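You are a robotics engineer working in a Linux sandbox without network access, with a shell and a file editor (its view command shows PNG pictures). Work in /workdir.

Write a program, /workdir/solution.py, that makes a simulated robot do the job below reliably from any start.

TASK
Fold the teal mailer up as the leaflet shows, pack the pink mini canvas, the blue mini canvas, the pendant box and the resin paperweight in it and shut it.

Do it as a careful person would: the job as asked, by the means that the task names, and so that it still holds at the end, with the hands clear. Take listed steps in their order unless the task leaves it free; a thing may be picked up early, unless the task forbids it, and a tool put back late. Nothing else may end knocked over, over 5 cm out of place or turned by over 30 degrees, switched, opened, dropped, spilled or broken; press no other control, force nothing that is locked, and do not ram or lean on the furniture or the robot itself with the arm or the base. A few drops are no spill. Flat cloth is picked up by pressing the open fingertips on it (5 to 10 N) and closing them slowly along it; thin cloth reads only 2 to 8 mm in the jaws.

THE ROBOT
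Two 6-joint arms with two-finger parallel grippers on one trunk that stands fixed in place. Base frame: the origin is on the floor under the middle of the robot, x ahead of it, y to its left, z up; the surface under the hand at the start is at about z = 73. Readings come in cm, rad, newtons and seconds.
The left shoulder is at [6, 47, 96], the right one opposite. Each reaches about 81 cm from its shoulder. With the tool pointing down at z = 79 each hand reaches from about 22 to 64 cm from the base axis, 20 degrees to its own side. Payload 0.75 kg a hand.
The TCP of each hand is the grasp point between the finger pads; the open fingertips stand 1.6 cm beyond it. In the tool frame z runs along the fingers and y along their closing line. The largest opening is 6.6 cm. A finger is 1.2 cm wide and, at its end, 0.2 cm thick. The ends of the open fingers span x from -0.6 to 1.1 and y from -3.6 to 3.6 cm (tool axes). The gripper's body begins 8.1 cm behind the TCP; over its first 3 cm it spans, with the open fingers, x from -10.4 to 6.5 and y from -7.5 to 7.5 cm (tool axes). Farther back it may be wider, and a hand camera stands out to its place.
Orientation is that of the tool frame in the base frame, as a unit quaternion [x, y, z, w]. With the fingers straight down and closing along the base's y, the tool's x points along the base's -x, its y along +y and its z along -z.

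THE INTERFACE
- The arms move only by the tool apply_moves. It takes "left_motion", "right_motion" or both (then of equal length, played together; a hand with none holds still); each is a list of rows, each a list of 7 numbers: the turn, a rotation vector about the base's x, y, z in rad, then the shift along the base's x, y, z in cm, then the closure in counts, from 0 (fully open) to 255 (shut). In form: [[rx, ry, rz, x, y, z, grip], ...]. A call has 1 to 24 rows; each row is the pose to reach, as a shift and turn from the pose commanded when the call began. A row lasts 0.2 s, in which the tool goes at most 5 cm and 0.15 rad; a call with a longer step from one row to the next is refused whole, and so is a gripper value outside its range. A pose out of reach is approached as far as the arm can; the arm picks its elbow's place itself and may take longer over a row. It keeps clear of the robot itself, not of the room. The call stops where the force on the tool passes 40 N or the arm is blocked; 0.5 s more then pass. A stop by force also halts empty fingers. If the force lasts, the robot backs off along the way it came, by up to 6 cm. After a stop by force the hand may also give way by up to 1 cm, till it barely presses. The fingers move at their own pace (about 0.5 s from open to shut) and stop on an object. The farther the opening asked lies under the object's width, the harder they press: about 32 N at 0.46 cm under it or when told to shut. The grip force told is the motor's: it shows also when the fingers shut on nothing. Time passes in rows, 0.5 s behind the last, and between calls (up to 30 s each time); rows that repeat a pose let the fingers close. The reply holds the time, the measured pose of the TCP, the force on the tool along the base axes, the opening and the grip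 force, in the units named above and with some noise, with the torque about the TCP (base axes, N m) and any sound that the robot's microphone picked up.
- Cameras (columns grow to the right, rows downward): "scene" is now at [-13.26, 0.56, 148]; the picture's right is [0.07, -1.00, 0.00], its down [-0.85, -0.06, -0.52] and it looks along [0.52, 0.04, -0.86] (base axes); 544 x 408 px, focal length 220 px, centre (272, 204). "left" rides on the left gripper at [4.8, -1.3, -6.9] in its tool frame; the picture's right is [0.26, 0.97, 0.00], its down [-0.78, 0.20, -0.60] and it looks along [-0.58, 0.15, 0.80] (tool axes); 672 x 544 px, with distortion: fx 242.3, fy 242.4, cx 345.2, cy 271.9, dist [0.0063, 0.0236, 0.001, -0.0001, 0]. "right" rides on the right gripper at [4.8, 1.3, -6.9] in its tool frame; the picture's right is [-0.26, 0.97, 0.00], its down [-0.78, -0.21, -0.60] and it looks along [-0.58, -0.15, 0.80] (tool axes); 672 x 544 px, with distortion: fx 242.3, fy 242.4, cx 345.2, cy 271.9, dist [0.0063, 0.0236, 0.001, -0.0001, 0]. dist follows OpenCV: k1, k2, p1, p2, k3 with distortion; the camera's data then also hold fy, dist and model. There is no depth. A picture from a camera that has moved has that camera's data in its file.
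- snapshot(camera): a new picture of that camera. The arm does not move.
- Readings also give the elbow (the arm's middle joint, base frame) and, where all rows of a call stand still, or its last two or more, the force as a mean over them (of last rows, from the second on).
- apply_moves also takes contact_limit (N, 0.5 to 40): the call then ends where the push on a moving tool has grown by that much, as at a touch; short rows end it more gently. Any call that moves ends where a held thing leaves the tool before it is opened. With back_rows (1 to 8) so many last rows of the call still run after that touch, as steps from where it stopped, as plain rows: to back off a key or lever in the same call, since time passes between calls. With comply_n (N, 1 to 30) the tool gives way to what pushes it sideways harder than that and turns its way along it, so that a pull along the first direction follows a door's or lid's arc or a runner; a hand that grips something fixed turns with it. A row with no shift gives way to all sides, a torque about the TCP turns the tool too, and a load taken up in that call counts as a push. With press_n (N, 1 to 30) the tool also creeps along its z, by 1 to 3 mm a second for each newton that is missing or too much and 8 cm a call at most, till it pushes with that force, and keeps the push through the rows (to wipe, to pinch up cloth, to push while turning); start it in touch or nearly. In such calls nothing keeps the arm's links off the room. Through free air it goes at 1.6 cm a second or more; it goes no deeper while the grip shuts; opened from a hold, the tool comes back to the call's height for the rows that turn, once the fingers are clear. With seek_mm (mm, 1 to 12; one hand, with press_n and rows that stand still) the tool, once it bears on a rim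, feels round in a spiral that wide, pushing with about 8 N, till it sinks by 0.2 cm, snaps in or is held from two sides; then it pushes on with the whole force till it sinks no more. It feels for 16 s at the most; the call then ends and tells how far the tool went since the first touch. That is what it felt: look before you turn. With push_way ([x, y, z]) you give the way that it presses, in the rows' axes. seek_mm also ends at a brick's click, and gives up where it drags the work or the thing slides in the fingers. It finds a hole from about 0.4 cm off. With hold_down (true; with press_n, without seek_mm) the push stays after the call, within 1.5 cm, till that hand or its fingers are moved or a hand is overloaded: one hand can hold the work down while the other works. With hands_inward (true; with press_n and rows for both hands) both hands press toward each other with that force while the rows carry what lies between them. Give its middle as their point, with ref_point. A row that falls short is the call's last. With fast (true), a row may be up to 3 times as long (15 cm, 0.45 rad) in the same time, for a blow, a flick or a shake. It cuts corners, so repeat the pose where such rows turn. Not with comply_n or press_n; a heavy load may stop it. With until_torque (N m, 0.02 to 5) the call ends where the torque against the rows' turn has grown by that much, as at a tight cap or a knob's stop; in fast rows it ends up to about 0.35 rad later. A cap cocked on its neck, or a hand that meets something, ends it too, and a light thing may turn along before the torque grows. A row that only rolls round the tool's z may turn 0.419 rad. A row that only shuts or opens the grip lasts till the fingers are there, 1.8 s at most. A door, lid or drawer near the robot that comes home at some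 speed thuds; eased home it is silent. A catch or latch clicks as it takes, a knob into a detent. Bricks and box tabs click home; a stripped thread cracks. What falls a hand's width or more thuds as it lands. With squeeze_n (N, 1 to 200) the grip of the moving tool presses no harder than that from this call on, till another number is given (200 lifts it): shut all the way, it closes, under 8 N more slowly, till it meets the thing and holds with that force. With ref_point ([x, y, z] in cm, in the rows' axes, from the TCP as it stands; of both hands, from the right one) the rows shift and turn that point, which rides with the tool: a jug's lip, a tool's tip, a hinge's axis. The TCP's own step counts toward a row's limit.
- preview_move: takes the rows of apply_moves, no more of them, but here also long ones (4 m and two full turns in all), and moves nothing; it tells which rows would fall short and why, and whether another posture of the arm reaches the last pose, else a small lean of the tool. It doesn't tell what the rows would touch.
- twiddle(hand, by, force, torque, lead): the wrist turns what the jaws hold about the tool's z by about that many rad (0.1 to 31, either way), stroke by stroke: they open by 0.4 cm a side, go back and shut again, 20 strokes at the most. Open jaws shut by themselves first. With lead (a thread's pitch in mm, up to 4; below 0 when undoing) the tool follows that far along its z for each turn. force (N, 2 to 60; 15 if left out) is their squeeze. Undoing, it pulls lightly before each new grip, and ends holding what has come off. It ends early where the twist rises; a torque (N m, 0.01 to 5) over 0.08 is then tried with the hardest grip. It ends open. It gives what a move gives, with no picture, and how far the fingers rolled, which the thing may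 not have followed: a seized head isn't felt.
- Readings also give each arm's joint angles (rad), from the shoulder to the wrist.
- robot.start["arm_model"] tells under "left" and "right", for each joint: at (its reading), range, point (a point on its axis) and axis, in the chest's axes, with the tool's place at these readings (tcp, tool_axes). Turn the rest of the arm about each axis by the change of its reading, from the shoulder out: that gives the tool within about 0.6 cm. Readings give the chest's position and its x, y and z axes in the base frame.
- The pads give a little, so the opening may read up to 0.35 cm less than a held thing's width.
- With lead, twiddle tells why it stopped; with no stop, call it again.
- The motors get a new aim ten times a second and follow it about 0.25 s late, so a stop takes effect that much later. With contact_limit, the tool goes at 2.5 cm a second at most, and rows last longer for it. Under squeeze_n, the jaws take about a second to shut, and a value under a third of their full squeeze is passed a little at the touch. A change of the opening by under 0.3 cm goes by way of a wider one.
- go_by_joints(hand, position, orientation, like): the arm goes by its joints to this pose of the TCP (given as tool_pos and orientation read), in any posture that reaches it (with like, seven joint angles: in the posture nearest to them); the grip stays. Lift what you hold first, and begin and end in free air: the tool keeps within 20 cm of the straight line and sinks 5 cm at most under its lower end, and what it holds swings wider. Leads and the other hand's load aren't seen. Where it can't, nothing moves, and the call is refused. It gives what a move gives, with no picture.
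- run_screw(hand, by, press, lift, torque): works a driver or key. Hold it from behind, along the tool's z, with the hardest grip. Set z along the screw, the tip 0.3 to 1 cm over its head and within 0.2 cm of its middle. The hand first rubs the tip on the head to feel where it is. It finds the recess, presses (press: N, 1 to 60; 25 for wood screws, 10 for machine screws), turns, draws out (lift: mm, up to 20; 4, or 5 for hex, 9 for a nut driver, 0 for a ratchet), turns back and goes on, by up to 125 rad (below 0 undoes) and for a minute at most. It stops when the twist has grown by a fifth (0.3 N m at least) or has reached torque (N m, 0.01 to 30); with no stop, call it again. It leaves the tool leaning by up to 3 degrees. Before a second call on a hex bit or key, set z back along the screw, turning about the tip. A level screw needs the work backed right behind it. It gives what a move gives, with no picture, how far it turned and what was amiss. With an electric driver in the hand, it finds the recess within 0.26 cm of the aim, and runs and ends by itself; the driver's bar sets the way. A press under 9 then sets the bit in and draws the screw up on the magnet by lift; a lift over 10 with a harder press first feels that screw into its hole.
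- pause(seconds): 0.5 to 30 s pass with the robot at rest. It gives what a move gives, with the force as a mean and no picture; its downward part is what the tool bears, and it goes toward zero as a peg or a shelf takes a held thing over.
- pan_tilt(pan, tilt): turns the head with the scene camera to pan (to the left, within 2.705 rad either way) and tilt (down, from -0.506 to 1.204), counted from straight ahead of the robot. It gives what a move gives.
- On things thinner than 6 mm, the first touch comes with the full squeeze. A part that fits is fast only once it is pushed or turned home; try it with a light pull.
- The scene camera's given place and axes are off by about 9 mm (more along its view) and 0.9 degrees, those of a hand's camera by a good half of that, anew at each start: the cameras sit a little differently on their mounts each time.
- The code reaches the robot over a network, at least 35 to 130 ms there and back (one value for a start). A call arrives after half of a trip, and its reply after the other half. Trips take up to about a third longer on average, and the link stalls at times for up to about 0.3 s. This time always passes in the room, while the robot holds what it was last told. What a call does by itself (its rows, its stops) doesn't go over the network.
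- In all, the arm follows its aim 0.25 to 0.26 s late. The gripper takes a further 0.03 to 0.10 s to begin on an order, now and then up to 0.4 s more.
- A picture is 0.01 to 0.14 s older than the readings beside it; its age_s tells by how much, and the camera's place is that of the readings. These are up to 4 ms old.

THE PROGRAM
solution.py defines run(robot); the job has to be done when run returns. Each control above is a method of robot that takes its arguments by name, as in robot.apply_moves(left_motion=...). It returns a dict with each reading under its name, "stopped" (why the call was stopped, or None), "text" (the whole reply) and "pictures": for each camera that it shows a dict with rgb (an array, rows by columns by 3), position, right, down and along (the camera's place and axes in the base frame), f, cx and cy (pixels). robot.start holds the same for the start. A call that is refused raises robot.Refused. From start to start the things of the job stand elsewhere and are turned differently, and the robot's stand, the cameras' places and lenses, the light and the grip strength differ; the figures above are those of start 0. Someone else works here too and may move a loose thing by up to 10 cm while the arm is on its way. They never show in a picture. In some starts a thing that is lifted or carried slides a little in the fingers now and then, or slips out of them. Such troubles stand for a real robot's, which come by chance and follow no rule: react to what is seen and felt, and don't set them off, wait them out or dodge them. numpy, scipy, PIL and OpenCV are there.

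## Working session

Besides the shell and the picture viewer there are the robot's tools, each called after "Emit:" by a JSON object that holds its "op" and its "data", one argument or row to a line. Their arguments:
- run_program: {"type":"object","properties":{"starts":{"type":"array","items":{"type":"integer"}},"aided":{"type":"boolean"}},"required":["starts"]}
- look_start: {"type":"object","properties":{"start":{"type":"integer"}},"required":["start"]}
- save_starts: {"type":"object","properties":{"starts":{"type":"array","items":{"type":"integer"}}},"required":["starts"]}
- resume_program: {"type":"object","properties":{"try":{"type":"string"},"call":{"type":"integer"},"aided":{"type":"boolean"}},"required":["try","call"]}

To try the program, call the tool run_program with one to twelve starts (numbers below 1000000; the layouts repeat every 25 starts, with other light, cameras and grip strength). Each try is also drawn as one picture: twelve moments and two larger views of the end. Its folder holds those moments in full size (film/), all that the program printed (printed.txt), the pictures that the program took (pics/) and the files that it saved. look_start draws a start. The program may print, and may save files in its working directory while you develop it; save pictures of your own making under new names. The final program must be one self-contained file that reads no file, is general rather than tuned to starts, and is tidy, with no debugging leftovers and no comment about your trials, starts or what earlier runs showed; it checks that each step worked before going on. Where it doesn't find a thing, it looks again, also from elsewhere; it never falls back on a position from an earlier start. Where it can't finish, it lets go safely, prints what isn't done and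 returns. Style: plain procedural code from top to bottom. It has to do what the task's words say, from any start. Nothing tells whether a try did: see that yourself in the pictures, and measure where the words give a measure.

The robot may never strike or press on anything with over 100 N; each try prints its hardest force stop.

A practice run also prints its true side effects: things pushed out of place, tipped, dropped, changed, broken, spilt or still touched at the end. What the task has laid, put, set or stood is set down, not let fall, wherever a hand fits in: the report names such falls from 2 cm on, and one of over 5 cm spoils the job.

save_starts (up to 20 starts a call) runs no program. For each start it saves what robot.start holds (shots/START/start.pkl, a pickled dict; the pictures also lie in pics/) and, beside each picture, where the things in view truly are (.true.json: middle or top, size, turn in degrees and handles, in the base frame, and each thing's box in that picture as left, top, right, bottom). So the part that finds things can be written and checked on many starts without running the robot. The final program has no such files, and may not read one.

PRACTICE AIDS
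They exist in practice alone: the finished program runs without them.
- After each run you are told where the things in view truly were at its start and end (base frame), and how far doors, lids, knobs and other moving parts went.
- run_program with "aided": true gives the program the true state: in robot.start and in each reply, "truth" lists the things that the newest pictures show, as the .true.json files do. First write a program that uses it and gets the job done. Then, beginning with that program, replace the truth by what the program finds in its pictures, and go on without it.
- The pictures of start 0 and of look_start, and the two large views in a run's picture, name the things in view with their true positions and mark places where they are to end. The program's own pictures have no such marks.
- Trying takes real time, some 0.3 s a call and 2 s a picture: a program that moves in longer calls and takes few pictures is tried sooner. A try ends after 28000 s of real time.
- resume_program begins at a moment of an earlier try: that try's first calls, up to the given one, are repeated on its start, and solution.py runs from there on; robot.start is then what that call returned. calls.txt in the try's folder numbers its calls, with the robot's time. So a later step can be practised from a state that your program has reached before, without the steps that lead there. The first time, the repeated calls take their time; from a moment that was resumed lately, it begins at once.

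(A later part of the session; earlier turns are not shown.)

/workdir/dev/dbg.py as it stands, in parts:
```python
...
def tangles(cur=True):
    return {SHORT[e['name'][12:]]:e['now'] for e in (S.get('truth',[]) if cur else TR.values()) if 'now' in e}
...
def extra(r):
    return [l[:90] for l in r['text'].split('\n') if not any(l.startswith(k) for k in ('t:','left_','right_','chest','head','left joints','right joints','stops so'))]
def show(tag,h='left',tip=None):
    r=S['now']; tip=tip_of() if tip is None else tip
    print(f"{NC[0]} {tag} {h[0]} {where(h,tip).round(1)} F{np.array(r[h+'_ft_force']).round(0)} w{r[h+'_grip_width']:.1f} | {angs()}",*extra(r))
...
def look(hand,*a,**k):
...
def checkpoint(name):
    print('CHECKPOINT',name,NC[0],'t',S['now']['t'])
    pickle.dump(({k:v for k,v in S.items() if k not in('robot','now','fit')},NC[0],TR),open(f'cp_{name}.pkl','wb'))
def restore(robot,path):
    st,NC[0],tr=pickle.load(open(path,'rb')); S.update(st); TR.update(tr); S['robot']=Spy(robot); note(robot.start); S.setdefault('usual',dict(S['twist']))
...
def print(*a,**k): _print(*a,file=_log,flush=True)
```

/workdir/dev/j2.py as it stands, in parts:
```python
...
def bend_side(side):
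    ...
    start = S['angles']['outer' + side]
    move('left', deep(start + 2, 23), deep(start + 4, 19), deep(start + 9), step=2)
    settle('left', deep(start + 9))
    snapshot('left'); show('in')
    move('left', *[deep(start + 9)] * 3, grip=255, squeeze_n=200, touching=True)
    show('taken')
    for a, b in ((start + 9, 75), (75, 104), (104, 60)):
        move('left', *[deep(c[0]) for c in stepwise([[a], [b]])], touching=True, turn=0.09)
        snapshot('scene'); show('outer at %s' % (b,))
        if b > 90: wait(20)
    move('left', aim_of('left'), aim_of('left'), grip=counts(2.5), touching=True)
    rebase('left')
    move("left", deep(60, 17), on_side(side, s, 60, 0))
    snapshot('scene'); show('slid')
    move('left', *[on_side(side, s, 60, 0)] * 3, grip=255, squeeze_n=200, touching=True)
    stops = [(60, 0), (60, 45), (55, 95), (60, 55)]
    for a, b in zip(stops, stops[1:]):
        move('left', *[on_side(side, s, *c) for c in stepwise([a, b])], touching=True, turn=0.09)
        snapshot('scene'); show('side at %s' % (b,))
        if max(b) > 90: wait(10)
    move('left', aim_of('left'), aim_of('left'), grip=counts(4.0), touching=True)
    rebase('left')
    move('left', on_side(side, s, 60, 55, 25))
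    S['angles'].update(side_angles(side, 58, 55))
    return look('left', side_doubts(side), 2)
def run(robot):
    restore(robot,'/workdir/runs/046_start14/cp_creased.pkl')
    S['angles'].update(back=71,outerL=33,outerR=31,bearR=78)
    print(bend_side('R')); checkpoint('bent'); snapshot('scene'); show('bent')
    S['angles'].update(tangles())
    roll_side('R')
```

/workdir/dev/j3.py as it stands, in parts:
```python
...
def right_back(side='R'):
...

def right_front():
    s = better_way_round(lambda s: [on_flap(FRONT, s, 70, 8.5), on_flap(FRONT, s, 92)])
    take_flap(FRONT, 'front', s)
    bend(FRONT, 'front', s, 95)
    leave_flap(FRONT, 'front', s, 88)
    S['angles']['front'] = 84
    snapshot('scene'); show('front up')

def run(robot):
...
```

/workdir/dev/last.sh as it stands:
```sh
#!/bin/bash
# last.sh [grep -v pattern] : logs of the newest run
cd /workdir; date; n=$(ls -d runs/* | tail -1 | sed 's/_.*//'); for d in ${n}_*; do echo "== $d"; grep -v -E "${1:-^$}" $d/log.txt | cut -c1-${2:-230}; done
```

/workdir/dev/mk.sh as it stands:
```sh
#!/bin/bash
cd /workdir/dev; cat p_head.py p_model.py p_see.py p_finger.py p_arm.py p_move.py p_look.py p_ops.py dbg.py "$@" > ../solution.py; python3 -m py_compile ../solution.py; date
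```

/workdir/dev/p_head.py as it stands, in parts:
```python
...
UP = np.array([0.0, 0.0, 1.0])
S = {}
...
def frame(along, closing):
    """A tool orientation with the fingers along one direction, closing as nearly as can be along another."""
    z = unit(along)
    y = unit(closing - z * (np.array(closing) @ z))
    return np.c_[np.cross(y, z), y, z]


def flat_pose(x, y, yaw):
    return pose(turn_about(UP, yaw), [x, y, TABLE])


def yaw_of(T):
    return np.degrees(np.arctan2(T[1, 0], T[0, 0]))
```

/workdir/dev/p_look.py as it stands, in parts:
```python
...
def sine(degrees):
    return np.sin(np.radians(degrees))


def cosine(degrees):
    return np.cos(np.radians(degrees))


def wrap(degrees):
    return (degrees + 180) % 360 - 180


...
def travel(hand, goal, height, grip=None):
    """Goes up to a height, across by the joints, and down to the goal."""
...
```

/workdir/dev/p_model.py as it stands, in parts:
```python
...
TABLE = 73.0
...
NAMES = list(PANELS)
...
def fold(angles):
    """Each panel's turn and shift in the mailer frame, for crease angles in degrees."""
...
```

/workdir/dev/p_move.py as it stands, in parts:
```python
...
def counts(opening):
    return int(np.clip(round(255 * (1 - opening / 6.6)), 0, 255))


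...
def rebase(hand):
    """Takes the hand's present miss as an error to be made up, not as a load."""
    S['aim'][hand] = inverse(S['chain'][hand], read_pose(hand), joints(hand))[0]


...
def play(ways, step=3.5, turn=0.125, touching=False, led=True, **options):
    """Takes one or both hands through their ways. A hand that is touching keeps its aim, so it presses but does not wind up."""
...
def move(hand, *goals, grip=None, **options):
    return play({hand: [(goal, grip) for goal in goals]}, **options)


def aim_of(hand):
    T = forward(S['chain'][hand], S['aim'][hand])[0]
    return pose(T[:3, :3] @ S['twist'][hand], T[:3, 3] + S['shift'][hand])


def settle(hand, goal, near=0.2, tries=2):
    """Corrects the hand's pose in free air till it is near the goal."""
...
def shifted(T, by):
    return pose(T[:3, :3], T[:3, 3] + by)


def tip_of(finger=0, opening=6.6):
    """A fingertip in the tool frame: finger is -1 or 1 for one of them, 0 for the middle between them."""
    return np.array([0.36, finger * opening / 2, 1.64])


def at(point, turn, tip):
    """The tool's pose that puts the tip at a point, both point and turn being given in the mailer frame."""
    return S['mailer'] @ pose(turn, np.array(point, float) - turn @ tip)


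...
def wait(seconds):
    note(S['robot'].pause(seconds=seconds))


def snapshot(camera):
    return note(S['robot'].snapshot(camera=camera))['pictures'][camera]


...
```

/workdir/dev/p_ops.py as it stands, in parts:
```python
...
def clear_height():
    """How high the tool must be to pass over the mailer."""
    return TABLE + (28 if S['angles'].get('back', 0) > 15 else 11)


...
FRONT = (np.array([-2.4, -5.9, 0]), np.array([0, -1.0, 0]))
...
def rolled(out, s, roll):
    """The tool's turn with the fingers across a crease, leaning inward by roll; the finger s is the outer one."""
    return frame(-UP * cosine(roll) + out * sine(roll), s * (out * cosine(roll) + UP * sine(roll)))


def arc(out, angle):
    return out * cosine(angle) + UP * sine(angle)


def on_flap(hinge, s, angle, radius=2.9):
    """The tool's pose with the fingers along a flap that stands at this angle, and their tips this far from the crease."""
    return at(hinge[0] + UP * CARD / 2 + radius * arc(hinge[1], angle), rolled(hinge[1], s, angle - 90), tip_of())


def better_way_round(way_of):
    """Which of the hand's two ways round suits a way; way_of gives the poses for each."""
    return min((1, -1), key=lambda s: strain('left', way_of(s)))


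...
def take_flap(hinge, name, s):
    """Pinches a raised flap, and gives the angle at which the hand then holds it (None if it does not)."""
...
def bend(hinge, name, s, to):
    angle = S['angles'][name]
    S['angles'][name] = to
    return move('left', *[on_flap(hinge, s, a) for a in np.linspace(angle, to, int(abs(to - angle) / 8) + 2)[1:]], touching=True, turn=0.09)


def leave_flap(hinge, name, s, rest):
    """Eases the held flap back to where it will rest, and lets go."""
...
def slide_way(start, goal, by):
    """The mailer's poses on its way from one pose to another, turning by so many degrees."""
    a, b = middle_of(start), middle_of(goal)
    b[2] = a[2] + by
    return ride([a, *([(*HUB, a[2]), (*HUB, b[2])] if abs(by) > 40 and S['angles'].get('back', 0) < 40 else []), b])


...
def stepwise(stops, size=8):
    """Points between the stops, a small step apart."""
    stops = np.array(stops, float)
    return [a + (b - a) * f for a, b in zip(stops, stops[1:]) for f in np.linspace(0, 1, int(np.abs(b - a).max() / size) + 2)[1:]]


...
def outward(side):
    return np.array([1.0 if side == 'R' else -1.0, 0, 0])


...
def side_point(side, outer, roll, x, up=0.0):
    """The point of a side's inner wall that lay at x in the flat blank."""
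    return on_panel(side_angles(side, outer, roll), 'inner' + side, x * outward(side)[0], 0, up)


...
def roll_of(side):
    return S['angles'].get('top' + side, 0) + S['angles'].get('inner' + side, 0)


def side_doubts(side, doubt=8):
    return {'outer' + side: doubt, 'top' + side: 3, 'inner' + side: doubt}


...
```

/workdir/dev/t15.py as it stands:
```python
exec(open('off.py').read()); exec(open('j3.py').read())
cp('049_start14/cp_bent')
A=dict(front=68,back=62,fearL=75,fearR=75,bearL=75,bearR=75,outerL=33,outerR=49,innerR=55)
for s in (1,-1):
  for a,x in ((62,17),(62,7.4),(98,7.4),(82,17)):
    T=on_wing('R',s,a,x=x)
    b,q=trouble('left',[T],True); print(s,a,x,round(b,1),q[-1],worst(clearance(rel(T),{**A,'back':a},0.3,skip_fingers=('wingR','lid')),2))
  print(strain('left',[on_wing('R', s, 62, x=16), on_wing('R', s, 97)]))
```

Emit:
{"op": "resume_program", "data": {
  "try": "049_start14",
  "call": 257,
  "aided": true
}}

```text
start 14: the program ran to its end; ended at 586 s after 48 calls; force stops 1, the hardest at 52 N; side effects: mailer right side is still touched; mailer right inner is still touched; picture: runs/050_start14/film.png
truly, at the start (base frame, cm): teal mailer middle [38.6, 31.0, 73.1], turned -27.0 degrees; pink mini canvas middle [28.1, -7.0, 74.9], turned -15.0 degrees; teal mailer inside top [38.8, 31.3, 73.3], turned -27.0 degrees; blue mini canvas middle [36.0, -9.1, 74.9], turned -22.0 degrees; pendant box middle [31.6, 3.4, 75.0], turned -25.0 degrees; resin paperweight middle [39.5, 1.3, 75.0], turned -19.0 degrees; order board middle [33.8, -2.6, 73.5], turned -19.0 degrees; teal mailer left outer wall middle [27.3, 36.8, 73.1], turned to -0.0 degrees (shut 90.0, open 0.0); teal mailer back wall middle [42.6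, 38.8, 73.1], turned to -0.0 degrees (shut 90.0, open 0.0); teal mailer front wall middle [34.6, 23.2, 73.1], turned to 0.0 degrees (shut 90.0, open 0.0); teal mailer left wall top middle [24.4, 38.3, 73.1], turned to -0.0 degrees (shut 90.0, open 0.0); teal mailer left back ear middle [31.8, 44.2, 73.1], turned to 0.0 degrees (shut 90.0, open 0.0); teal mailer left front ear middle [23.9, 28.8, 73.1], turned to -0.0 degrees (shut 90.0, open 0.0); teal mailer left inner wall middle [21.6, 39.7, 73.1], turned to 0.0 degrees (shut 90.0, open 0.0); teal mailer right outer wall middle [50.0, 25.2, 73.1], turned to -0.0 degrees (shut 90.0, open 0.0); teal mailer lid middle [46.6, 46.5, 73.1], turned to -0.0 degrees (shut 90.0, open 0.0)
truly, at the end (base frame, cm): teal mailer middle [40.2, 37.7, 73.1], turned 96.0 degrees; pink mini canvas middle [28.1, -7.0, 74.9], turned -15.0 degrees; teal mailer inside top [39.8, 37.6, 73.3], turned 96.0 degrees; blue mini canvas middle [36.0, -9.1, 74.9], turned -22.0 degrees; pendant box middle [31.6, 3.4, 75.0], turned -25.0 degrees; resin paperweight middle [39.5, 1.3, 75.0], turned -19.0 degrees; teal mailer right wall top middle [39.2, 47.1, 79.3], turned to 8.9 degrees (shut 90.0, open 0.0); teal mailer right inner wall middle [39.5, 44.3, 78.9], turned to 92.6 degrees (shut 90.0, open 0.0); teal mailer right outer wall middle [39.2, 47.3, 76.1], turned to 92.8 degrees (shut 90.0, open 0.0); teal mailer right back ear middle [34.5, 45.9, 76.7], turned to 106.2 degrees (shut 90.0, open 0.0); teal mailer front wall middle [46.4, 38.3, 76.0], turned to 82.9 degrees (shut 90.0, open 0.0); teal mailer back wall middle [33.1, 36.9, 75.8], turned to 64.4 degrees (shut 90.0, open 0.0); teal mailer right lid wing middle [28.2, 47.3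, 83.7], turned to 0.2 degrees (shut 90.0, open 0.0); teal mailer lid middle [29.3, 36.5, 83.5], turned to -0.5 degrees (shut 90.0, open 0.0); teal mailer left front ear middle [44.9, 28.1, 76.2], turned to 78.5 degrees (shut 90.0, open 0.0); teal mailer left back ear middle [36.5, 27.1, 76.7], turned to 75.5 degrees (shut 90.0, open 0.0)
truly, parts that move: teal mailer left outer wall turns from 90 (shut) to 0 (open) degrees: -0 at the start, -0 to 33.2 on the way, 30 at the end; teal mailer back wall turns from 90 (shut) to 0 (open) degrees: -0 at the start, -0 to 70.9 on the way, 64.4 at the end; teal mailer front wall turns from 90 (shut) to 0 (open) degrees: 0 at the start, 0 to 92.3 on the way, 82.9 at the end; teal mailer left wall top turns from 90 (shut) to 0 (open) degrees: -0 at the start, -0 to 0.5 on the way, 0.4 at the end; teal mailer left back ear turns from 90 (shut) to 0 (open) degrees: 0 at the start, 0 to 75.7 on the way, 75.5 at the end; teal mailer left front ear turns from 90 (shut) to 0 (open) degrees: -0 at the start, -0 to 87.7 on the way, 78.5 at the end; teal mailer left inner wall turns from 90 (shut) to 0 (open) degrees: 0 at the start, 0 to 0.3 on the way, 0.3 at the end; teal mailer right outer wall turns from 90 (shut) to 0 (open) degrees: -0 at the start, -0 to 103.5 on the way, 92.8 at the end
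```

```bash
cd /workdir; dev/last.sh '^$' 220
```

```text
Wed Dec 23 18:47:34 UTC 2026
== runs/050_start14
260 look0 l ok 54/149 err [-0.24  0.48] -0.3 front=69(68) 0.2s
263 taken l [-2.5 -7.   2.8] F[-12.   2.   4.] w0.2 | [39.4, 38.0, 73.1] y96 t0 back=62 bearL=76 bearR=82 fearL=78 fearR=83 front=70 outerL=32 outerR=49
268 front up l [-2.5 -6.3  9.1] F[-2.  1. -8.] w4.0 | [39.3, 38.3, 73.1] y98 t0 back=63 bearL=76 fearL=79 fearR=83 front=85 innerR=55 outerL=30
271 look1 l ok 155/223 err [-1.39 -0.93] -1.4 lid=-2(-0) back=64(63) 0.2s
274 wing taken l [16.2 10.3 10.6] F[ 4.  8. -9.] w0.0 | [39.3, 38.3, 73.1] y98 t0 back=63 bearR=82 fearR=83 front=85 innerR=55 outerR=49 topR=2 left hand out of reach, approached as far as the arm can: row 1 (row 1: the 
276 back up l [16.1  3.9 11.4] F[-8. -6.  4.] w0.0 | [39.3, 38.3, 73.1] y98 t0 back=63 bearR=82 fearR=83 front=85 innerR=55 outerR=49 topR=2
280 left it l [17.   7.6 11.5] F[ 7.  7. -7.] w6.6 | [39.3, 38.3, 73.1] y98 t0 back=63 bearR=82 fearR=83 front=85 innerR=55 outerR=49 topR=2
283 look2 l ok 98/147 err [ 0.32 -0.19] -0.3 outerR=51(49) topR=2(2) innerR=52(55) 0.1s
CHECKPOINT upright 283 t 570.4
286 over l [17.3  0.1 13.6] F[-10.   3.   2.] w6.6 | [39.3, 38.3, 73.1] y98 t0 back=63 bearR=82 fearR=83 front=85 innerR=55 outerR=49
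289 ceiling l [11.8 -0.1 11.4] F[-9.  4.  2.] w6.6 | [39.3, 38.2, 73.1] y98 t0 back=63 bearR=82 fearR=86 front=84 innerR=70 outerR=68 topR=5
292 ceiling l [ 8.4 -0.3  9.8] F[11. -6. -5.] w6.6 | [39.4, 38.1, 73.1] y98 t0 back=63 bearR=88 fearL=79 front=83 innerR=75 outerR=86 topR=6
295 rolled l [8.6 0.1 6.4] F[ 2. -0.  4.] w6.6 | [39.8, 37.7, 73.1] y96 t0 back=63 bearR=87 fearL=79 front=83 innerR=72 outerR=85 topR=5
CHECKPOINT straddle 295 t 579.6
298 112 l [ 7.9 -0.2  5.1] F[10.  3. -5.] w4.4 | [39.9, 37.4, 73.1] y96 t0 back=63 bearL=76 bearR=85 fearL=79 front=83 innerR=93 outerR=82 topR=9
301 130 l [ 7.4 -0.6  5.2] F[-5. -6. 24.] w3.9 | [40.0, 37.5, 73.1] y96 t0 back=63 bearL=76 bearR=97 fearL=78 front=83 innerR=100 outerR=89 topR=3
  STOP stopped in row 4 (left hand): the force on the tool passed its limit at 52 N (the readings are from after the 
304 154 l [ 7.5 -0.9  5.3] F[1. 2. 4.] w5.3 | [40.2, 37.6, 73.1] y96 t0 back=64 bearL=76 bearR=106 fearL=78 front=83 innerR=93 outerR=93 topR=9 stopped in row 4 (left hand): the force on the tool passed its limit at 52 N
```

```bash
cd /workdir/dev; grep -h -o 'out of reach.*' ../runs/050_start14/log.txt | head -2; sed -i 's/return \[l\[:90\] for l/return [l[:260] for l/' dbg.py; python3 - <<'EOF'
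s=open('j3.py').read()
s=s.replace("""    take_flap(FRONT, 'front', s)
    bend(FRONT, 'front', s, 95)
""","""    take_flap(FRONT, 'front', s)
    goal = flat_pose(45.5, 39, 92); grasp = np.linalg.inv(S['mailer']) @ on_flap(FRONT, s, S['angles']['front'])
    move('left', *[M @ grasp for M in slide_way(S['mailer'], goal, wrap(92 - yaw_of(S['mailer'])))], touching=True)
    S['mailer'] = goal
    bend(FRONT, 'front', s, 95)
""")
open('j3.py','w').write(s)
EOF
sed -i "s/^A=dict/S['mailer']=flat_pose(45.5,39,92); A=dict/" t15.py; python3 t15.py | tail -5; ./mk.sh j3.py
```

```text
out of reach, approached as far as the arm can: row 1 (row 1: the arm would meet
-1 62 17 0.0 [-50.25  28.96 119.77  47.24  81.7   -4.76] 5.7:box/table 6.7:f-/innerR
-1 62 7.4 0.1 [-37.45  22.84 134.14  59.39  72.12  -7.93] 2.6:rail/wingR 3.2:f+/tuck
-1 98 7.4 0.0 [-26.28  32.07 106.81  47.62  85.18  45.3 ] 2.0:f-/innerR 2.1:f+/innerR
-1 82 17 0.0 [-42.42  31.68 107.03  42.48  87.8   23.77] 4.5:f-/innerR 4.7:f+/innerR
0.023066345013624555
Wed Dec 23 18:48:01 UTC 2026
```

Emit:
{"op": "resume_program", "data": {
  "try": "049_start14",
  "call": 257,
  "aided": true
}}

```text
start 14: the program ran to its end; ended at 596 s after 61 calls; force stops 0; side effects: mailer right side is still touched; mailer right inner is still touched; mailer front is still touched; picture: runs/051_start14/film.png
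truly, at the start (base frame, cm): teal mailer middle [38.6, 31.0, 73.1], turned -27.0 degrees; pink mini canvas middle [28.1, -7.0, 74.9], turned -15.0 degrees; teal mailer inside top [38.8, 31.3, 73.3], turned -27.0 degrees; blue mini canvas middle [36.0, -9.1, 74.9], turned -22.0 degrees; pendant box middle [31.6, 3.4, 75.0], turned -25.0 degrees; resin paperweight middle [39.5, 1.3, 75.0], turned -19.0 degrees; order board middle [33.8, -2.6, 73.5], turned -19.0 degrees; teal mailer left outer wall middle [27.3, 36.8, 73.1], turned to -0.0 degrees (shut 90.0, open 0.0); teal mailer back wall middle [42.6, 38.8, 73.1], turned to -0.0 degrees (shut 90.0, open 0.0); teal mailer front wall middle [34.6, 23.2, 73.1], turned to 0.0 degrees (shut 90.0, open 0.0); teal mailer left wall top middle [24.4, 38.3, 73.1], turned to -0.0 degrees (shut 90.0, open 0.0); teal mailer left back ear middle [31.8, 44.2, 73.1], turned to 0.0 degrees (shut 90.0, open 0.0); teal mailer left front ear middle [23.9, 28.8, 73.1], turned to -0.0 degrees (shut 90.0, open 0.0); teal mailer left inner wall middle [21.6, 39.7, 73.1], turned to 0.0 degrees (shut 90.0, open 0.0); teal mailer right outer wall middle [50.0, 25.2, 73.1], turned to -0.0 degrees (shut 90.0, open 0.0); teal mailer lid middle [46.6, 46.5, 73.1], turned to -0.0 degrees (shut 90.0, open 0.0)
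truly, at the end (base frame, cm): teal mailer middle [46.6, 40.2, 81.9], turned 92.0 degrees; pink mini canvas middle [28.1, -7.0, 74.9], turned -15.0 degrees; teal mailer inside top [46.2, 40.2, 82.0], turned 92.0 degrees; blue mini canvas middle [36.0, -9.1, 74.9], turned -22.0 degrees; pendant box middle [31.6, 3.4, 75.0], turned -25.0 degrees; resin paperweight middle [39.5, 1.3, 75.0], turned -19.0 degrees; teal mailer right inner wall middle [45.9, 47.8, 86.6], turned to 111.2 degrees (shut 90.0, open 0.0); teal mailer right outer wall middle [46.0, 49.9, 85.5], turned to 88.2 degrees (shut 90.0, open 0.0); teal mailer right wall top middle [45.7, 49.6, 88.6], turned to 30.2 degrees (shut 90.0, open 0.0); teal mailer right back ear middle [42.2, 49.4, 85.3], turned to 89.1 degrees (shut 90.0, open 0.0); teal mailer front wall middle [52.5, 40.2, 85.5], turned to 83.4 degrees (shut 90.0, open 0.0); teal mailer back wall middle [40.0, 39.9, 84.1], turned to 80.5 degrees (shut 90.0, open 0.0); teal mailer right lid wing middle [37.3, 50.1, 93.2], turned to -1.2 degrees (shut 90.0, open 0.0); teal mailer lid middle [37.6, 39.3, 92.4], turned to 0.4 degrees (shut 90.0, open 0.0); teal mailer tuck flap middle [35.4, 38.7, 100.3], turned to 0.1 degrees (shut 90.0, open 0.0); teal mailer left outer wall middle [46.8, 27.8, 82.6], turned to 29.7 degrees (shut 90.0, open 0.0)
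truly, parts that move: teal mailer left outer wall turns from 90 (shut) to 0 (open) degrees: -0 at the start, -0 to 32.2 on the way, 29.7 at the end; teal mailer back wall turns from 90 (shut) to 0 (open) degrees: -0 at the start, -0 to 91.9 on the way, 80.5 at the end; teal mailer front wall turns from 90 (shut) to 0 (open) degrees: 0 at the start, 0 to 92.3 on the way, 83.4 at the end; teal mailer left wall top turns from 90 (shut) to 0 (open) degrees: -0 at the start, -0 to 0.4 on the way, 0.4 at the end; teal mailer left back ear turns from 90 (shut) to 0 (open) degrees: 0 at the start, 0 to 76.3 on the way, 75.8 at the end; teal mailer left front ear turns from 90 (shut) to 0 (open) degrees: -0 at the start, -0 to 87.8 on the way, 78.2 at the end; teal mailer left inner wall turns from 90 (shut) to 0 (open) degrees: 0 at the start, 0 to 0.3 on the way, 0.3 at the end; teal mailer right outer wall turns from 90 (shut) to 0 (open) degrees: -0 at the start, -0 to 90.4 on the way, 88.2 at the end
```

```bash
cd /workdir; dev/last.sh '^$' 320
```

```text
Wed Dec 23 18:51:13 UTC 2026
== runs/051_start14
260 look0 l FAIL 55/169 err [0.45 0.03] -0.6 front=68(68) 0.1s
264 taken l [-2.4 -6.9  2.8] F[-8.  1.  2.] w0.2 | [39.4, 38.1, 73.2] y96 t0 back=62 bearL=76 bearR=82 fearL=78 fearR=83 front=70 outerL=32 outerR=49
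270 front up l [-2.3 -6.4  9. ] F[-2. -1. -8.] w4.0 | [45.5, 39.1, 73.1] y93 t0 back=63 bearL=76 fearL=79 fearR=83 front=85 innerR=55 outerL=32
273 look1 l ok 174/228 err [-1.28 -0.77] -1.4 lid=-1(-0) back=64(63) 0.1s
276 wing taken l [ 7.4 10.9 10.5] F[-4. -6.  0.] w0.2 | [45.4, 39.2, 73.2] y92 t0 back=64 bearR=82 fearR=83 innerR=55 outerR=50 topR=2
278 back up l [ 7.5  4.4 11.4] F[-12.  -4.   8.] w0.2 | [45.6, 38.4, 73.6] y91 t3 back=92 bearR=88 front=85 innerR=55 lid=6 outerR=50 topR=2 wingR=-6
282 left it l [16.5  7.9 11.4] F[-8. -8.  3.] w6.6 | [45.6, 38.7, 73.1] y92 t0 back=77 bearR=82 front=85 innerR=55 outerR=50 topR=2
285 look2 l ok 91/162 err [ 0.42 -0.1 ] -0.1 outerR=54(50) topR=3(2) innerR=55(55) 0.2s
CHECKPOINT upright 285 t 574.2
287 over l [16.7  0.1 13.6] F[-11.   1.   3.] w6.6 | [45.6, 38.7, 73.1] y92 t0 back=77 bearR=82 fearR=83 front=85 innerR=55 outerR=50 topR=2
290 ceiling l [11.8 -0.1 11.3] F[-11.   4.   3.] w6.6 | [45.6, 38.7, 73.1] y92 t0 back=77 bearL=76 bearR=82 fearL=79 fearR=85 front=84 innerR=76 outerR=63
293 ceiling l [ 8.5 -0.2  9.7] F[13. -6. -5.] w6.6 | [45.6, 38.7, 73.1] y92 t0 back=76 bearL=76 bearR=88 fearL=79 front=83 innerR=81 outerR=83 topR=7
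296 rolled l [8.8 0.1 6.2] F[-12.  -2.   3.] w6.6 | [46.1, 38.2, 73.1] y90 t0 back=76 bearL=76 bearR=88 fearL=79 front=83 innerR=74 outerR=84 topR=6
CHECKPOINT straddle 296 t 582.4
299 112 l [ 8.  -0.1  4.9] F[12.  3. -4.] w4.4 | [46.1, 37.9, 73.1] y90 t0 back=76 bearR=87 fearL=79 front=83 innerR=95 outerR=83 topR=9
302 130 l [ 7.8 -0.3  4.8] F[ 7. -2.  8.] w3.7 | [46.0, 38.0, 73.1] y90 t0 back=77 bearR=93 fearL=78 front=83 innerR=108 outerR=85 topR=6
305 154 l [ 7.8 -0.4  4.7] F[-3. -8. 30.] w3.6 | [46.0, 38.2, 73.1] y90 t0 back=78 bearR=96 fearL=78 front=83 innerR=114 outerR=88 topR=2
308 178 l [ 9.4 -0.1  2.4] F[ 3. -1. 11.] w2.8 | [46.1, 39.6, 73.1] y93 t0 back=79 bearL=76 bearR=90 fearL=78 front=83 innerR=127 outerR=90 topR=22
311 squeezed l [ 9.7 -0.1  2.4] F[ 3.  0. 10.] w2.0 | [46.1, 39.6, 73.1] y93 t0 back=80 bearL=76 bearR=90 fearL=78 front=83 innerR=125 outerR=90 topR=35
CHECKPOINT squeezed 311 t 592.3
313 pressed l [10.  -0.1  2. ] F[-5.  4. 24.] w1.4 | [46.1, 39.6, 73.1] y93 t0 back=80 bearL=76 bearR=90 fearL=78 front=83 innerR=124 outerR=90 topR=47
317 off l [ 9.4 -0.2 10.8] F[-1.  1. -9.] w4.1 | [46.6, 40.2, 81.9] y92 t7 back=80 bearL=76 bearR=89 fearL=78 front=83 innerR=111 outerR=88 topR=30
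```

```bash
cd /workdir; ls runs/051_start14/pics | tail -42 | tr '\n' ' '; cat dev/mont.py; tail -30 runs/051_start14/calls.txt | cut -c1-150
```

```text
331_left.json 331_left.png 333_left.json 333_left.png 335_left.json 335_left.png 336_scene.json 336_scene.png 338_left.json 338_left.png 339_scene.json 339_scene.png 341_left.json 341_left.png 342_scene.json 342_scene.png 344_left.json 344_left.png 345_scene.json 345_scene.png 347_left.json 347_left.png 348_scene.json 348_scene.png 350_left.json 350_left.png 351_scene.json 351_scene.png 353_left.json 353_left.png 354_scene.json 354_scene.png 356_left.json 356_left.png 357_scene.json 357_scene.png 359_scene.json 359_scene.png 362_left.json 362_left.png 363_scene.json 363_scene.png import sys,glob
from PIL import Image, ImageDraw
# usage: mont.py cols scale files...
cols=int(sys.argv[1]); sc=float(sys.argv[2]); fs=sys.argv[3:]
ims=[]
for f in fs:
    im=Image.open(f).convert('RGB')
    if ('left' in f.split('/')[-1] or 'right' in f.split('/')[-1]): im=im.rotate(180)
    im=im.resize((int(im.width*sc),int(im.height*sc)),Image.LANCZOS); ImageDraw.Draw(im).text((3,3),f.split('/')[-1],fill=(255,255,0)); ims.append(im)
w=max(i.width for i in ims);h=max(i.height for i in ims)
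W=Image.new('RGB',(w*cols,h*((len(ims)+cols-1)//cols)))
for i,im in enumerate(ims): W.paste(im,(i%cols*w,i//cols*h))
W.save('/workdir/dev/m.png')
289 578.1 s apply_moves
290 578.2 s snapshot
291 578.2 s snapshot
292 579.6 s apply_moves
293 579.7 s snapshot
294 579.8 s snapshot
295 582.4 s apply_moves
296 582.5 s snapshot
297 582.5 s snapshot
298 584.7 s apply_moves
299 584.8 s snapshot
300 584.9 s snapshot
301 587.0 s apply_moves
302 587.1 s snapshot
303 587.1 s snapshot
304 588.5 s apply_moves
305 588.6 s snapshot
306 588.7 s snapshot
307 590.4 s apply_moves
308 590.4 s snapshot
309 590.5 s snapshot
310 592.3 s apply_moves
311 592.3 s snapshot
312 592.4 s snapshot
313 593.8 s apply_moves
314 593.9 s snapshot
315 594.8 s apply_moves
316 596.0 s apply_moves
317 596.2 s snapshot
318 596.3 s snapshot
```

```bash
cd /workdir/runs/051_start14/pics; python3 ../../../dev/mont.py 3 0.75 341_left.png 347_left.png 350_left.png 353_left.png 356_left.png 362_left.png; grep -n -i -E 'click|sound' ../printed.txt ../log.txt | head
```

```text
(no output)
```

View /workdir/dev/m.png

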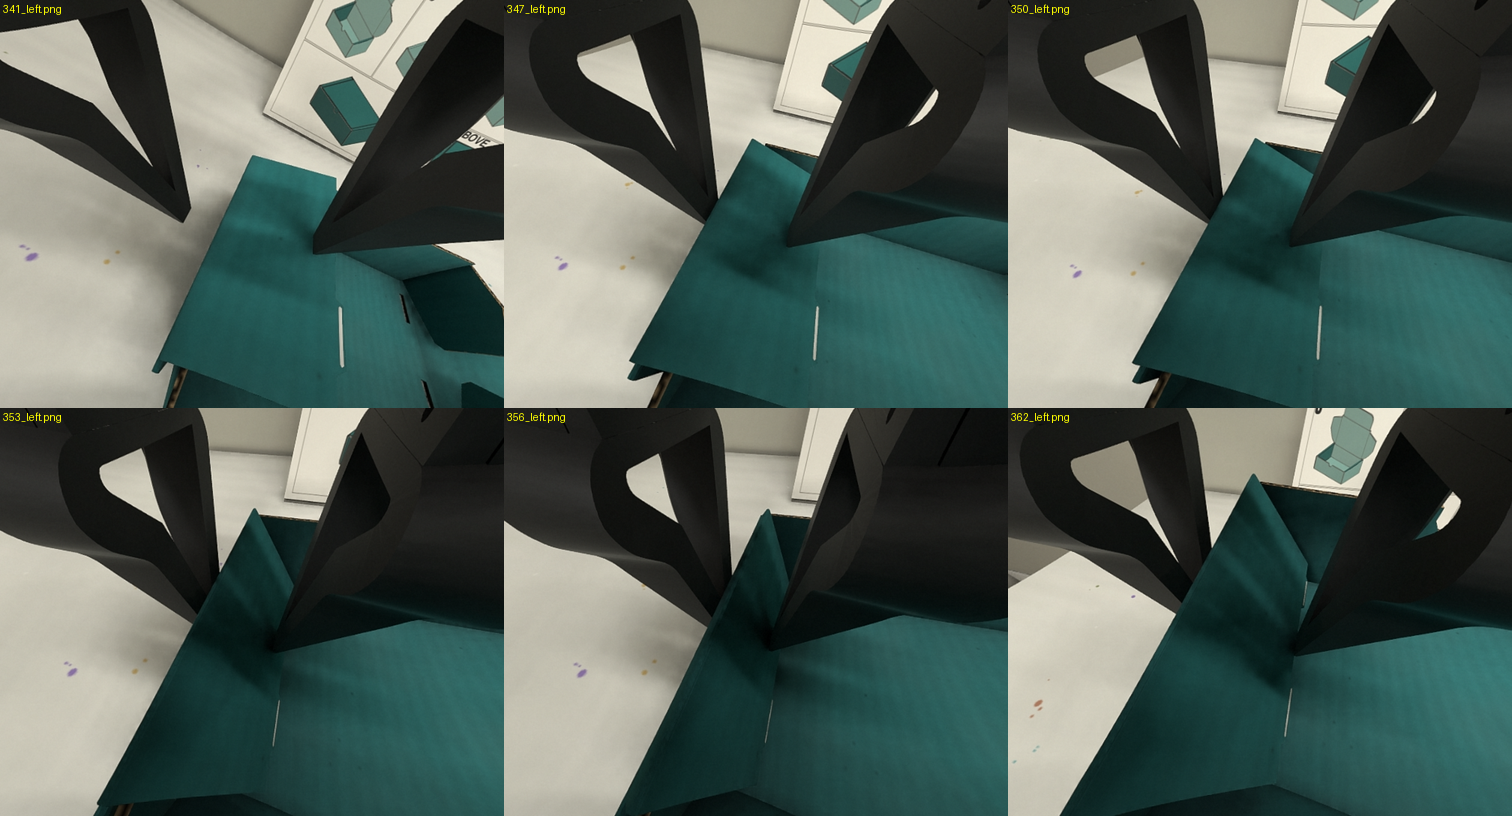

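```bash
cd /workdir/dev
cat > j4.py <<'EOF'
CHEAT=True
exec(open('/workdir/dev/j3.py').read().split('def right_front')[0])
def side_angles(side, outer, roll):
    top = np.interp(roll, (0, 60, 90, 180), (0, 58, 70, 85))
    return {'outer' + side: outer, 'top' + side: top, 'inner' + side: roll - top}

def on_side(side, outer, top, x, slant=0):
    turns, shifts = fold({'outer' + side: outer, 'top' + side: top})
    k, out = NAMES.index('inner' + side), outward(side)
    back = out * cosine(slant) + np.array([0, -sine(slant), 0])
    return at(turns[k] @ [x * out[0], -0.5, 0] + shifts[k], turns[k] @ frame(-back, -out[0] * UP), tip_of())

def bend_side(side):
    def deep(angle, x=13.9):
        return on_side(side, angle, 0, x, 20)
    travel('left', deep(38, 24.5), clear_height(), grip=counts(4.0))
    look('left', {'outer' + side: 8}, 2)
    start = S['angles']['outer' + side]
    move('left', deep(start + 2, 23), deep(start + 4, 19), deep(start + 9), step=2)
    settle('left', deep(start + 9))
    move('left', *[deep(start + 9)] * 3, grip=255, squeeze_n=200, touching=True)
    show('taken')
    for a, b in ((start + 9, 98), (98, 54)):
        move('left', *[deep(c[0]) for c in stepwise([[a], [b]])], touching=True, turn=0.09)
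        snapshot('scene'); show('outer at %s' % (b,))
        if b > 90: wait(15)
    move('left', aim_of('left'), aim_of('left'), grip=counts(3), touching=True)
    rebase('left')
    move('left', deep(54, 17), on_side(side, 54, 0, 22.5))
    S['angles']['outer' + side] = 52
    look('left', {'outer' + side: 8}, 2)
    start = S['angles']['outer' + side]
    move('left', on_side(side, start, 0, 18), on_side(side, start, 0, 15.85))
    settle('left', on_side(side, start, 0, 15.85), 0.08, 3)
    move('left', *[on_side(side, start, 0, 15.85)] * 3, grip=255, squeeze_n=200, touching=True)
    snapshot('left'); show('strip taken')
    stops = [(start, 0), (55, 45), (52, 100), (56, 56)]
    for a, b in zip(stops, stops[1:]):
        move('left', *[on_side(side, *c, 15.85) for c in stepwise([a, b])], touching=True, turn=0.09)
        snapshot('scene'); show('side at %s' % (b,))
        if max(b) > 90: wait(12)
    move('left', aim_of('left'), aim_of('left'), grip=counts(4.0), touching=True)
    rebase('left')
    move('left', on_side(side, 56, 56, 25))
    S['angles'].update(side_angles(side, 50, 55))
    return look('left', side_doubts(side), 2)

def right_front(goal):
    s = better_way_round(lambda s: [on_flap(FRONT, s, 70, 8.5), on_flap(FRONT, s, 92)])
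    take_flap(FRONT, 'front', s)
    grasp = np.linalg.inv(S['mailer']) @ on_flap(FRONT, s, S['angles']['front'])
    move('left', *[M @ grasp for M in slide_way(S['mailer'], goal, wrap(yaw_of(goal) - yaw_of(S['mailer'])))], touching=True)
    S['mailer'] = goal
    bend(FRONT, 'front', s, 95)
    leave_flap(FRONT, 'front', s, 88)
    S['angles']['front'] = 84
    snapshot('scene'); show('front up')

def roll_side(side):
    out = outward(side); s = int(out[0])
    edge = side_point(side, S['angles']['outer' + side], roll_of(side), 21.9)
    def over(edge, gap=0.0):
        return at(edge + 2.1 * arc(out, -23) + arc(out, 67) * (0.2 + gap), rolled(out, s, 45), tip_of(-s))
    def pushing(lean):
        return at(side_point(side, 90, 85, 20.2, -0.6), rolled(out, s, lean), tip_of(-s))
    def astride(roll):
        inner = side_point(side, 90, roll, 19.9, -0.2)
        outer = out * 10.15 + UP * min(inner[2], 4.0)
        lean = np.degrees(np.arctan2((outer - inner)[2], (outer - inner) @ out))
        return at((inner + outer) / 2, rolled(out, s, lean), tip_of()), counts(np.linalg.norm(outer - inner))
    move('left', shifted(over(edge, 2), UP * 4), over(edge, 1.5), grip=0)
    settle('left', over(edge, 1.5))
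    move('left', over(edge, -0.4), over(out * 7.5 + UP * min(edge[2] - 0.8, 9.7)), touching=True, step=1.5)
    snapshot('scene'); show('ceiling')
    move('left', over(out * 4.6 + UP * 8.0), pushing(40), touching=True, step=1.5)
    snapshot('scene'); show('ceiling')
    move('left', *[pushing(a) for a in range(34, -21, -6)], touching=True)
    snapshot('left'); show('rolled')
    checkpoint('straddle')
    for rolls in ((95, 100, 112), (122, 130), (138, 146, 154), (162, 170, 178)):
        ok = play({'left': [astride(a) for a in rolls]}, touching=True, squeeze_n=14, step=0.7, turn=0.06)
        snapshot('left'); show('%d' % rolls[-1])
        if not ok: return
    middle = astride(180)[0]
    checkpoint('astride')
    move('left', middle, middle, middle, grip=255, squeeze_n=20, touching=True)
    snapshot('left'); show('squeezed')
    move('left', middle, middle, middle, grip=255, squeeze_n=200, touching=True); show('hard')
    wait(3); snapshot('left'); show('hard')
    for d in (0.6, 1.2, 1.8):
        ok = move('left', shifted(middle, -UP * d), shifted(middle, -UP * d), touching=True, step=0.4); show('pressed')
        snapshot('left'); show('pressed')
        if not ok: break
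    move('left', middle, middle, grip=0, squeeze_n=200, touching=True)
    rebase('left')
    snapshot('left'); show('open')
    move('left', shifted(middle, UP * 9))
    snapshot('left'); snapshot('scene'); show('off')

def run(robot):
    restore(robot,'/workdir/runs/046_start14/cp_creased.pkl')
    S['angles'].update(back=71,outerL=33,outerR=31,bearR=78)
    print(bend_side('R')); checkpoint('bent'); snapshot('scene'); show('bent')
    S['angles'].update(tangles())
    right_front(flat_pose(45.5, 39, 92))
    right_back()
    S['angles'].update(tangles())
    travel('left', on_side('R', 49, 55, 27), TABLE + 24, grip=0)
    look('left', side_doubts('R'), 2)
    checkpoint('upright')
    roll_side('R')
EOF
./mk.sh j4.py
```

```text
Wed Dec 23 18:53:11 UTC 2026
```

Emit:
{"op": "resume_program", "data": {
  "try": "046_start14",
  "call": 227,
  "aided": true
}}

```text
start 14: the program ran to its end; ended at 599 s after 87 calls; force stops 0; side effects: none; picture: runs/052_start14/film.png
truly, at the start (base frame, cm): teal mailer middle [38.6, 31.0, 73.1], turned -27.0 degrees; pink mini canvas middle [28.1, -7.0, 74.9], turned -15.0 degrees; teal mailer inside top [38.8, 31.3, 73.3], turned -27.0 degrees; blue mini canvas middle [36.0, -9.1, 74.9], turned -22.0 degrees; pendant box middle [31.6, 3.4, 75.0], turned -25.0 degrees; resin paperweight middle [39.5, 1.3, 75.0], turned -19.0 degrees; order board middle [33.8, -2.6, 73.5], turned -19.0 degrees; teal mailer left outer wall middle [27.3, 36.8, 73.1], turned to -0.0 degrees (shut 90.0, open 0.0); teal mailer back wall middle [42.6, 38.8, 73.1], turned to -0.0 degrees (shut 90.0, open 0.0); teal mailer front wall middle [34.6, 23.2, 73.1], turned to 0.0 degrees (shut 90.0, open 0.0); teal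 mailer left wall top middle [24.4, 38.3, 73.1], turned to -0.0 degrees (shut 90.0, open 0.0); teal mailer left back ear middle [31.8, 44.2, 73.1], turned to 0.0 degrees (shut 90.0, open 0.0); teal mailer left front ear middle [23.9, 28.8, 73.1], turned to -0.0 degrees (shut 90.0, open 0.0); teal mailer left inner wall middle [21.6, 39.7, 73.1], turned to 0.0 degrees (shut 90.0, open 0.0); teal mailer right outer wall middle [50.0, 25.2, 73.1], turned to -0.0 degrees (shut 90.0, open 0.0); teal mailer lid middle [46.6, 46.5, 73.1], turned to -0.0 degrees (shut 90.0, open 0.0)
truly, at the end (base frame, cm): teal mailer middle [46.8, 38.7, 73.1], turned 94.0 degrees; pink mini canvas middle [28.1, -7.0, 74.9], turned -15.0 degrees; teal mailer inside top [46.4, 38.7, 73.3], turned 94.0 degrees; blue mini canvas middle [36.0, -9.1, 74.9], turned -22.0 degrees; pendant box middle [31.6, 3.4, 75.0], turned -25.0 degrees; resin paperweight middle [39.5, 1.3, 75.0], turned -19.0 degrees; teal mailer right inner wall middle [46.0, 49.4, 79.7], turned to 71.6 degrees (shut 90.0, open 0.0); teal mailer right lid wing middle [37.4, 48.9, 84.5], turned to -1.3 degrees (shut 90.0, open 0.0); teal mailer right wall top middle [45.8, 51.9, 78.2], turned to 30.3 degrees (shut 90.0, open 0.0); teal mailer right back ear middle [42.1, 48.2, 76.5], turned to 82.0 degrees (shut 90.0, open 0.0); teal mailer right outer wall middle [46.0, 50.2, 75.5], turned to 54.0 degrees (shut 90.0, open 0.0); teal mailer lid middle [38.2, 38.1, 84.4], turned to 0.4 degrees (shut 90.0, open 0.0); teal mailer tuck flap middle [36.3, 37.9, 92.4], turned to 0.1 degrees (shut 90.0, open 0.0); teal mailer front wall middle [53.1, 39.2, 76.0], turned to 81.8 degrees (shut 90.0, open 0.0); teal mailer back wall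 middle [40.2, 38.2, 76.0], turned to 76.3 degrees (shut 90.0, open 0.0); teal mailer left lid wing middle [39.0, 27.3, 84.5], turned to 0.4 degrees (shut 90.0, open 0.0)
truly, parts that move: teal mailer left outer wall turns from 90 (shut) to 0 (open) degrees: -0 at the start, -0 to 33.2 on the way, 29.8 at the end; teal mailer back wall turns from 90 (shut) to 0 (open) degrees: -0 at the start, -0 to 90.5 on the way, 76.3 at the end; teal mailer front wall turns from 90 (shut) to 0 (open) degrees: 0 at the start, 0 to 92.3 on the way, 81.8 at the end; teal mailer left wall top turns from 90 (shut) to 0 (open) degrees: -0 at the start, -0 to 0.5 on the way, 0.4 at the end; teal mailer left back ear turns from 90 (shut) to 0 (open) degrees: 0 at the start, 0 to 75.7 on the way, 74.5 at the end; teal mailer left front ear turns from 90 (shut) to 0 (open) degrees: -0 at the start, -0 to 87.7 on the way, 78.3 at the end; teal mailer left inner wall turns from 90 (shut) to 0 (open) degrees: 0 at the start, 0 to 0.3 on the way, 0.3 at the end; teal mailer right outer wall turns from 90 (shut) to 0 (open) degrees: -0 at the start, -0 to 94.6 on the way, 54 at the end
```

```bash
cd /workdir; dev/last.sh '^$' 240
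```

```text
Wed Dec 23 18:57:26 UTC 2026
== runs/052_start14
230 look0 l ok 217/324 err [ 0.16 -0.08] 0.2 outerR=31(31) 0.1s
233 taken l [12.8 -0.4  2.8] F[-7. -5.  6.] w0.3 | [40.1, 38.9, 73.2] y91 t0 back=70 bearR=78 fearL=78 fearR=74 front=82 outerR=36
235 outer at 98 l [ 9.6 -1.   4.9] F[-7.  1. 15.] w0.2 | [40.4, 38.9, 73.1] y94 t0 back=70 bearR=102 fearL=78 fearR=118 front=79 outerR=94
238 outer at 54 l [12.2 -0.4  3.7] F[-13.  -5.   7.] w0.2 | [40.8, 38.9, 73.1] y95 t0 back=70 bearR=82 fearL=78 fearR=78 front=77 outerR=53
241 look1 l ok 76/151 err [-0.84  0.23] -2.5 outerR=53(52) 0.1s
246 strip taken l [13.6 -0.5  4.9] F[8. 4. 0.] w0.2 | [40.8, 38.9, 73.2] y95 t0 back=70 bearR=82 fearR=78 front=77 outerR=53
248 side at (55, 45) l [13.6 -0.7  5.4] F[0. 3. 6.] w0.2 | [40.3, 39.2, 73.2] y97 t0 back=70 bearR=82 fearR=77 front=77 innerR=34 outerR=52 topR=15
250 side at (52, 100) l [13.2 -1.   5.7] F[-8. -2. 17.] w0.2 | [39.4, 39.8, 73.1] y94 t0 back=70 bearR=82 fearL=78 fearR=84 front=76 innerR=87 outerR=58 topR=10
253 side at (56, 56) l [13.2 -0.7  5.5] F[11. -2. -6.] w0.2 | [39.8, 38.9, 73.2] y95 t0 back=70 bearR=82 fearR=77 front=76 innerR=59 outerR=52 topR=3
256 look2 l ok 77/139 err [ 0.72 -0.73] 0.6 outerR=43(52) topR=53(1) innerR=8(51) 0.1s
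True
CHECKPOINT bent 256 t 530.3
257 bent l [10.6 -0.6 12.5] F[-2.  1. -8.] w4.0 | [39.8, 38.9, 73.1] y95 t0 back=70 bearR=82 fearR=77 front=76 innerR=51 outerR=52
259 look3 l ok 78/150 err [0.06 0.16] -0.0 front=77(76) 0.1s
261 taken l [-2.4 -6.5  3. ] F[-13.   2.   5.] w0.2 | [39.8, 38.9, 73.2] y95 t0 back=70 bearL=76 fearL=78 fearR=77 front=77 innerR=51 outerL=32 outerR=52
267 front up l [-2.5 -6.2  8.5] F[-1.  1. -8.] w4.0 | [45.6, 39.1, 73.1] y93 t0 back=70 bearL=76 fearL=79 fearR=82 front=84 innerR=51 outerL=30
270 look4 l ok 154/233 err [-1.18 -0.45] -0.6 lid=-2(-0) back=71(70) 0.1s
273 wing taken l [ 7.2  9.5 11.1] F[-10.  -5.  19.] w0.2 | [45.7, 39.1, 73.2] y93 t0 back=71 bearR=82 front=84 innerR=51 outerR=50
275 back up l [ 7.4  4.4 11.6] F[-14.  -0.  17.] w0.2 | [45.8, 39.0, 73.1] y93 t0 back=90 bearR=87 front=84 innerR=50 lid=9 outerR=50 wingR=-5
279 left it l [16.7  8.  11. ] F[-8. -8.  2.] w6.6 | [45.7, 38.8, 73.1] y93 t0 back=77 bearR=82 front=84 innerR=50 outerR=50
282 look5 l ok 92/160 err [ 0.37 -0.28] -0.7 outerR=50(50) topR=1(1) innerR=52(50) 0.1s
CHECKPOINT upright 282 t 570.7
286 ceiling l [11.8 -0.1 11.4] F[-10.   5.   2.] w6.6 | [45.8, 38.8, 73.1] y93 t0 back=77 bearR=82 fearR=84 front=82 innerR=73 outerR=65 topR=5
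288 ceiling l [ 8.  -0.2  9.3] F[12. -5. -6.] w6.6 | [45.8, 38.7, 73.1] y93 t0 back=76 bearR=89 fearR=89 front=81 innerR=81 outerR=87 topR=7
290 rolled l [ 8.2 -0.   5.9] F[-13.  -2.   2.] w6.6 | [46.4, 38.0, 73.1] y91 t0 back=76 bearL=74 bearR=88 fearL=78 front=81 innerR=75 outerR=86 topR=6
CHECKPOINT straddle 290 t 579.6
292 112 l [ 7.8 -0.3  4.9] F[14.  1. -3.] w4.5 | [46.4, 37.8, 73.1] y91 t0 back=76 bearR=87 fearL=78 front=81 innerR=98 outerR=82 topR=9
294 130 l [ 7.5 -0.5  4.8] F[-9. -4. 14.] w4.0 | [46.5, 37.9, 73.1] y91 t0 back=77 bearR=97 fearL=78 front=81 innerR=108 outerR=87 topR=5
296 154 l [ 7.7 -0.7  4.6] F[-4. -8. 28.] w3.9 | [46.6, 38.1, 73.1] y92 t0 back=78 bearR=96 fearL=78 front=81 innerR=114 outerR=88 topR=2
298 178 l [ 8.8 -0.6  3.5] F[ 4. -2.  7.] w3.2 | [46.5, 39.4, 73.1] y93 t0 back=79 bearL=74 bearR=90 fearL=78 front=81 innerR=129 outerR=90 topR=12
CHECKPOINT astride 298 t 586.4
300 squeezed l [ 9.7 -0.   2.7] F[-2.  1. 11.] w2.1 | [46.5, 39.6, 73.1] y94 t0 back=79 bearL=74 bearR=90 fearL=78 front=81 innerR=126 outerR=90 topR=30
301 hard l [ 9.9 -0.   2.7] F[-4.  3. 11.] w1.8 | [46.5, 39.6, 73.1] y94 t0 back=80 bearL=74 bearR=90 fearL=78 front=81 innerR=125 outerR=90 topR=36
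303 hard l [10.  -0.   2.6] F[-2.  2.  7.] w1.0 | [46.5, 39.2, 73.2] y94 t0 back=81 bearR=90 fearL=78 front=82 innerR=123 outerR=90 topR=53
304 pressed l [10.  -0.   2.5] F[-0.  3. 19.] w0.8 | [46.5, 39.2, 73.1] y94 t0 back=82 bearR=90 fearL=78 front=82 innerR=122 outerR=90 topR=57
305 pressed l [10.  -0.   2.5] F[-0.  3. 19.] w0.8 | [46.5, 39.2, 73.1] y94 t0 back=82 bearR=90 fearL=78 front=82 innerR=122 outerR=90 topR=58
306 pressed l [10.  -0.2  2.5] F[-8.  3. 30.] w0.8 | [46.6, 39.2, 73.1] y94 t0 back=82 bearR=90 fearL=78 front=82 innerR=120 outerR=90 topR=59
307 pressed l [10.  -0.2  2.5] F[-8.  3. 30.] w0.8 | [46.6, 39.2, 73.1] y94 t0 back=82 bearR=90 fearL=78 front=82 innerR=120 outerR=90 topR=59
308 pressed l [ 9.9 -0.3  2.5] F[-13.   1.  37.] w0.8 | [46.8, 39.2, 73.1] y94 t0 back=82 bearR=90 fearL=78 front=82 innerR=120 outerR=90 topR=60
309 pressed l [ 9.9 -0.3  2.5] F[-13.   1.  37.] w0.8 | [46.8, 39.2, 73.1] y94 t0 back=82 bearR=90 fearL=78 front=82 innerR=120 outerR=90 topR=60
311 open l [9.6 0.  2.7] F[-2. -1. -9.] w6.6 | [46.8, 39.1, 73.1] y94 t0 back=77 bearL=74 bearR=82 fearL=78 front=82 innerR=72 outerR=62 topR=30
314 off l [ 9.4 -0.3 11.5] F[-1.  2. -8.] w6.6 | [46.8, 38.7, 73.1] y94 t0 back=76 bearR=82 front=82 innerR=72 outerR=54 topR=30
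```

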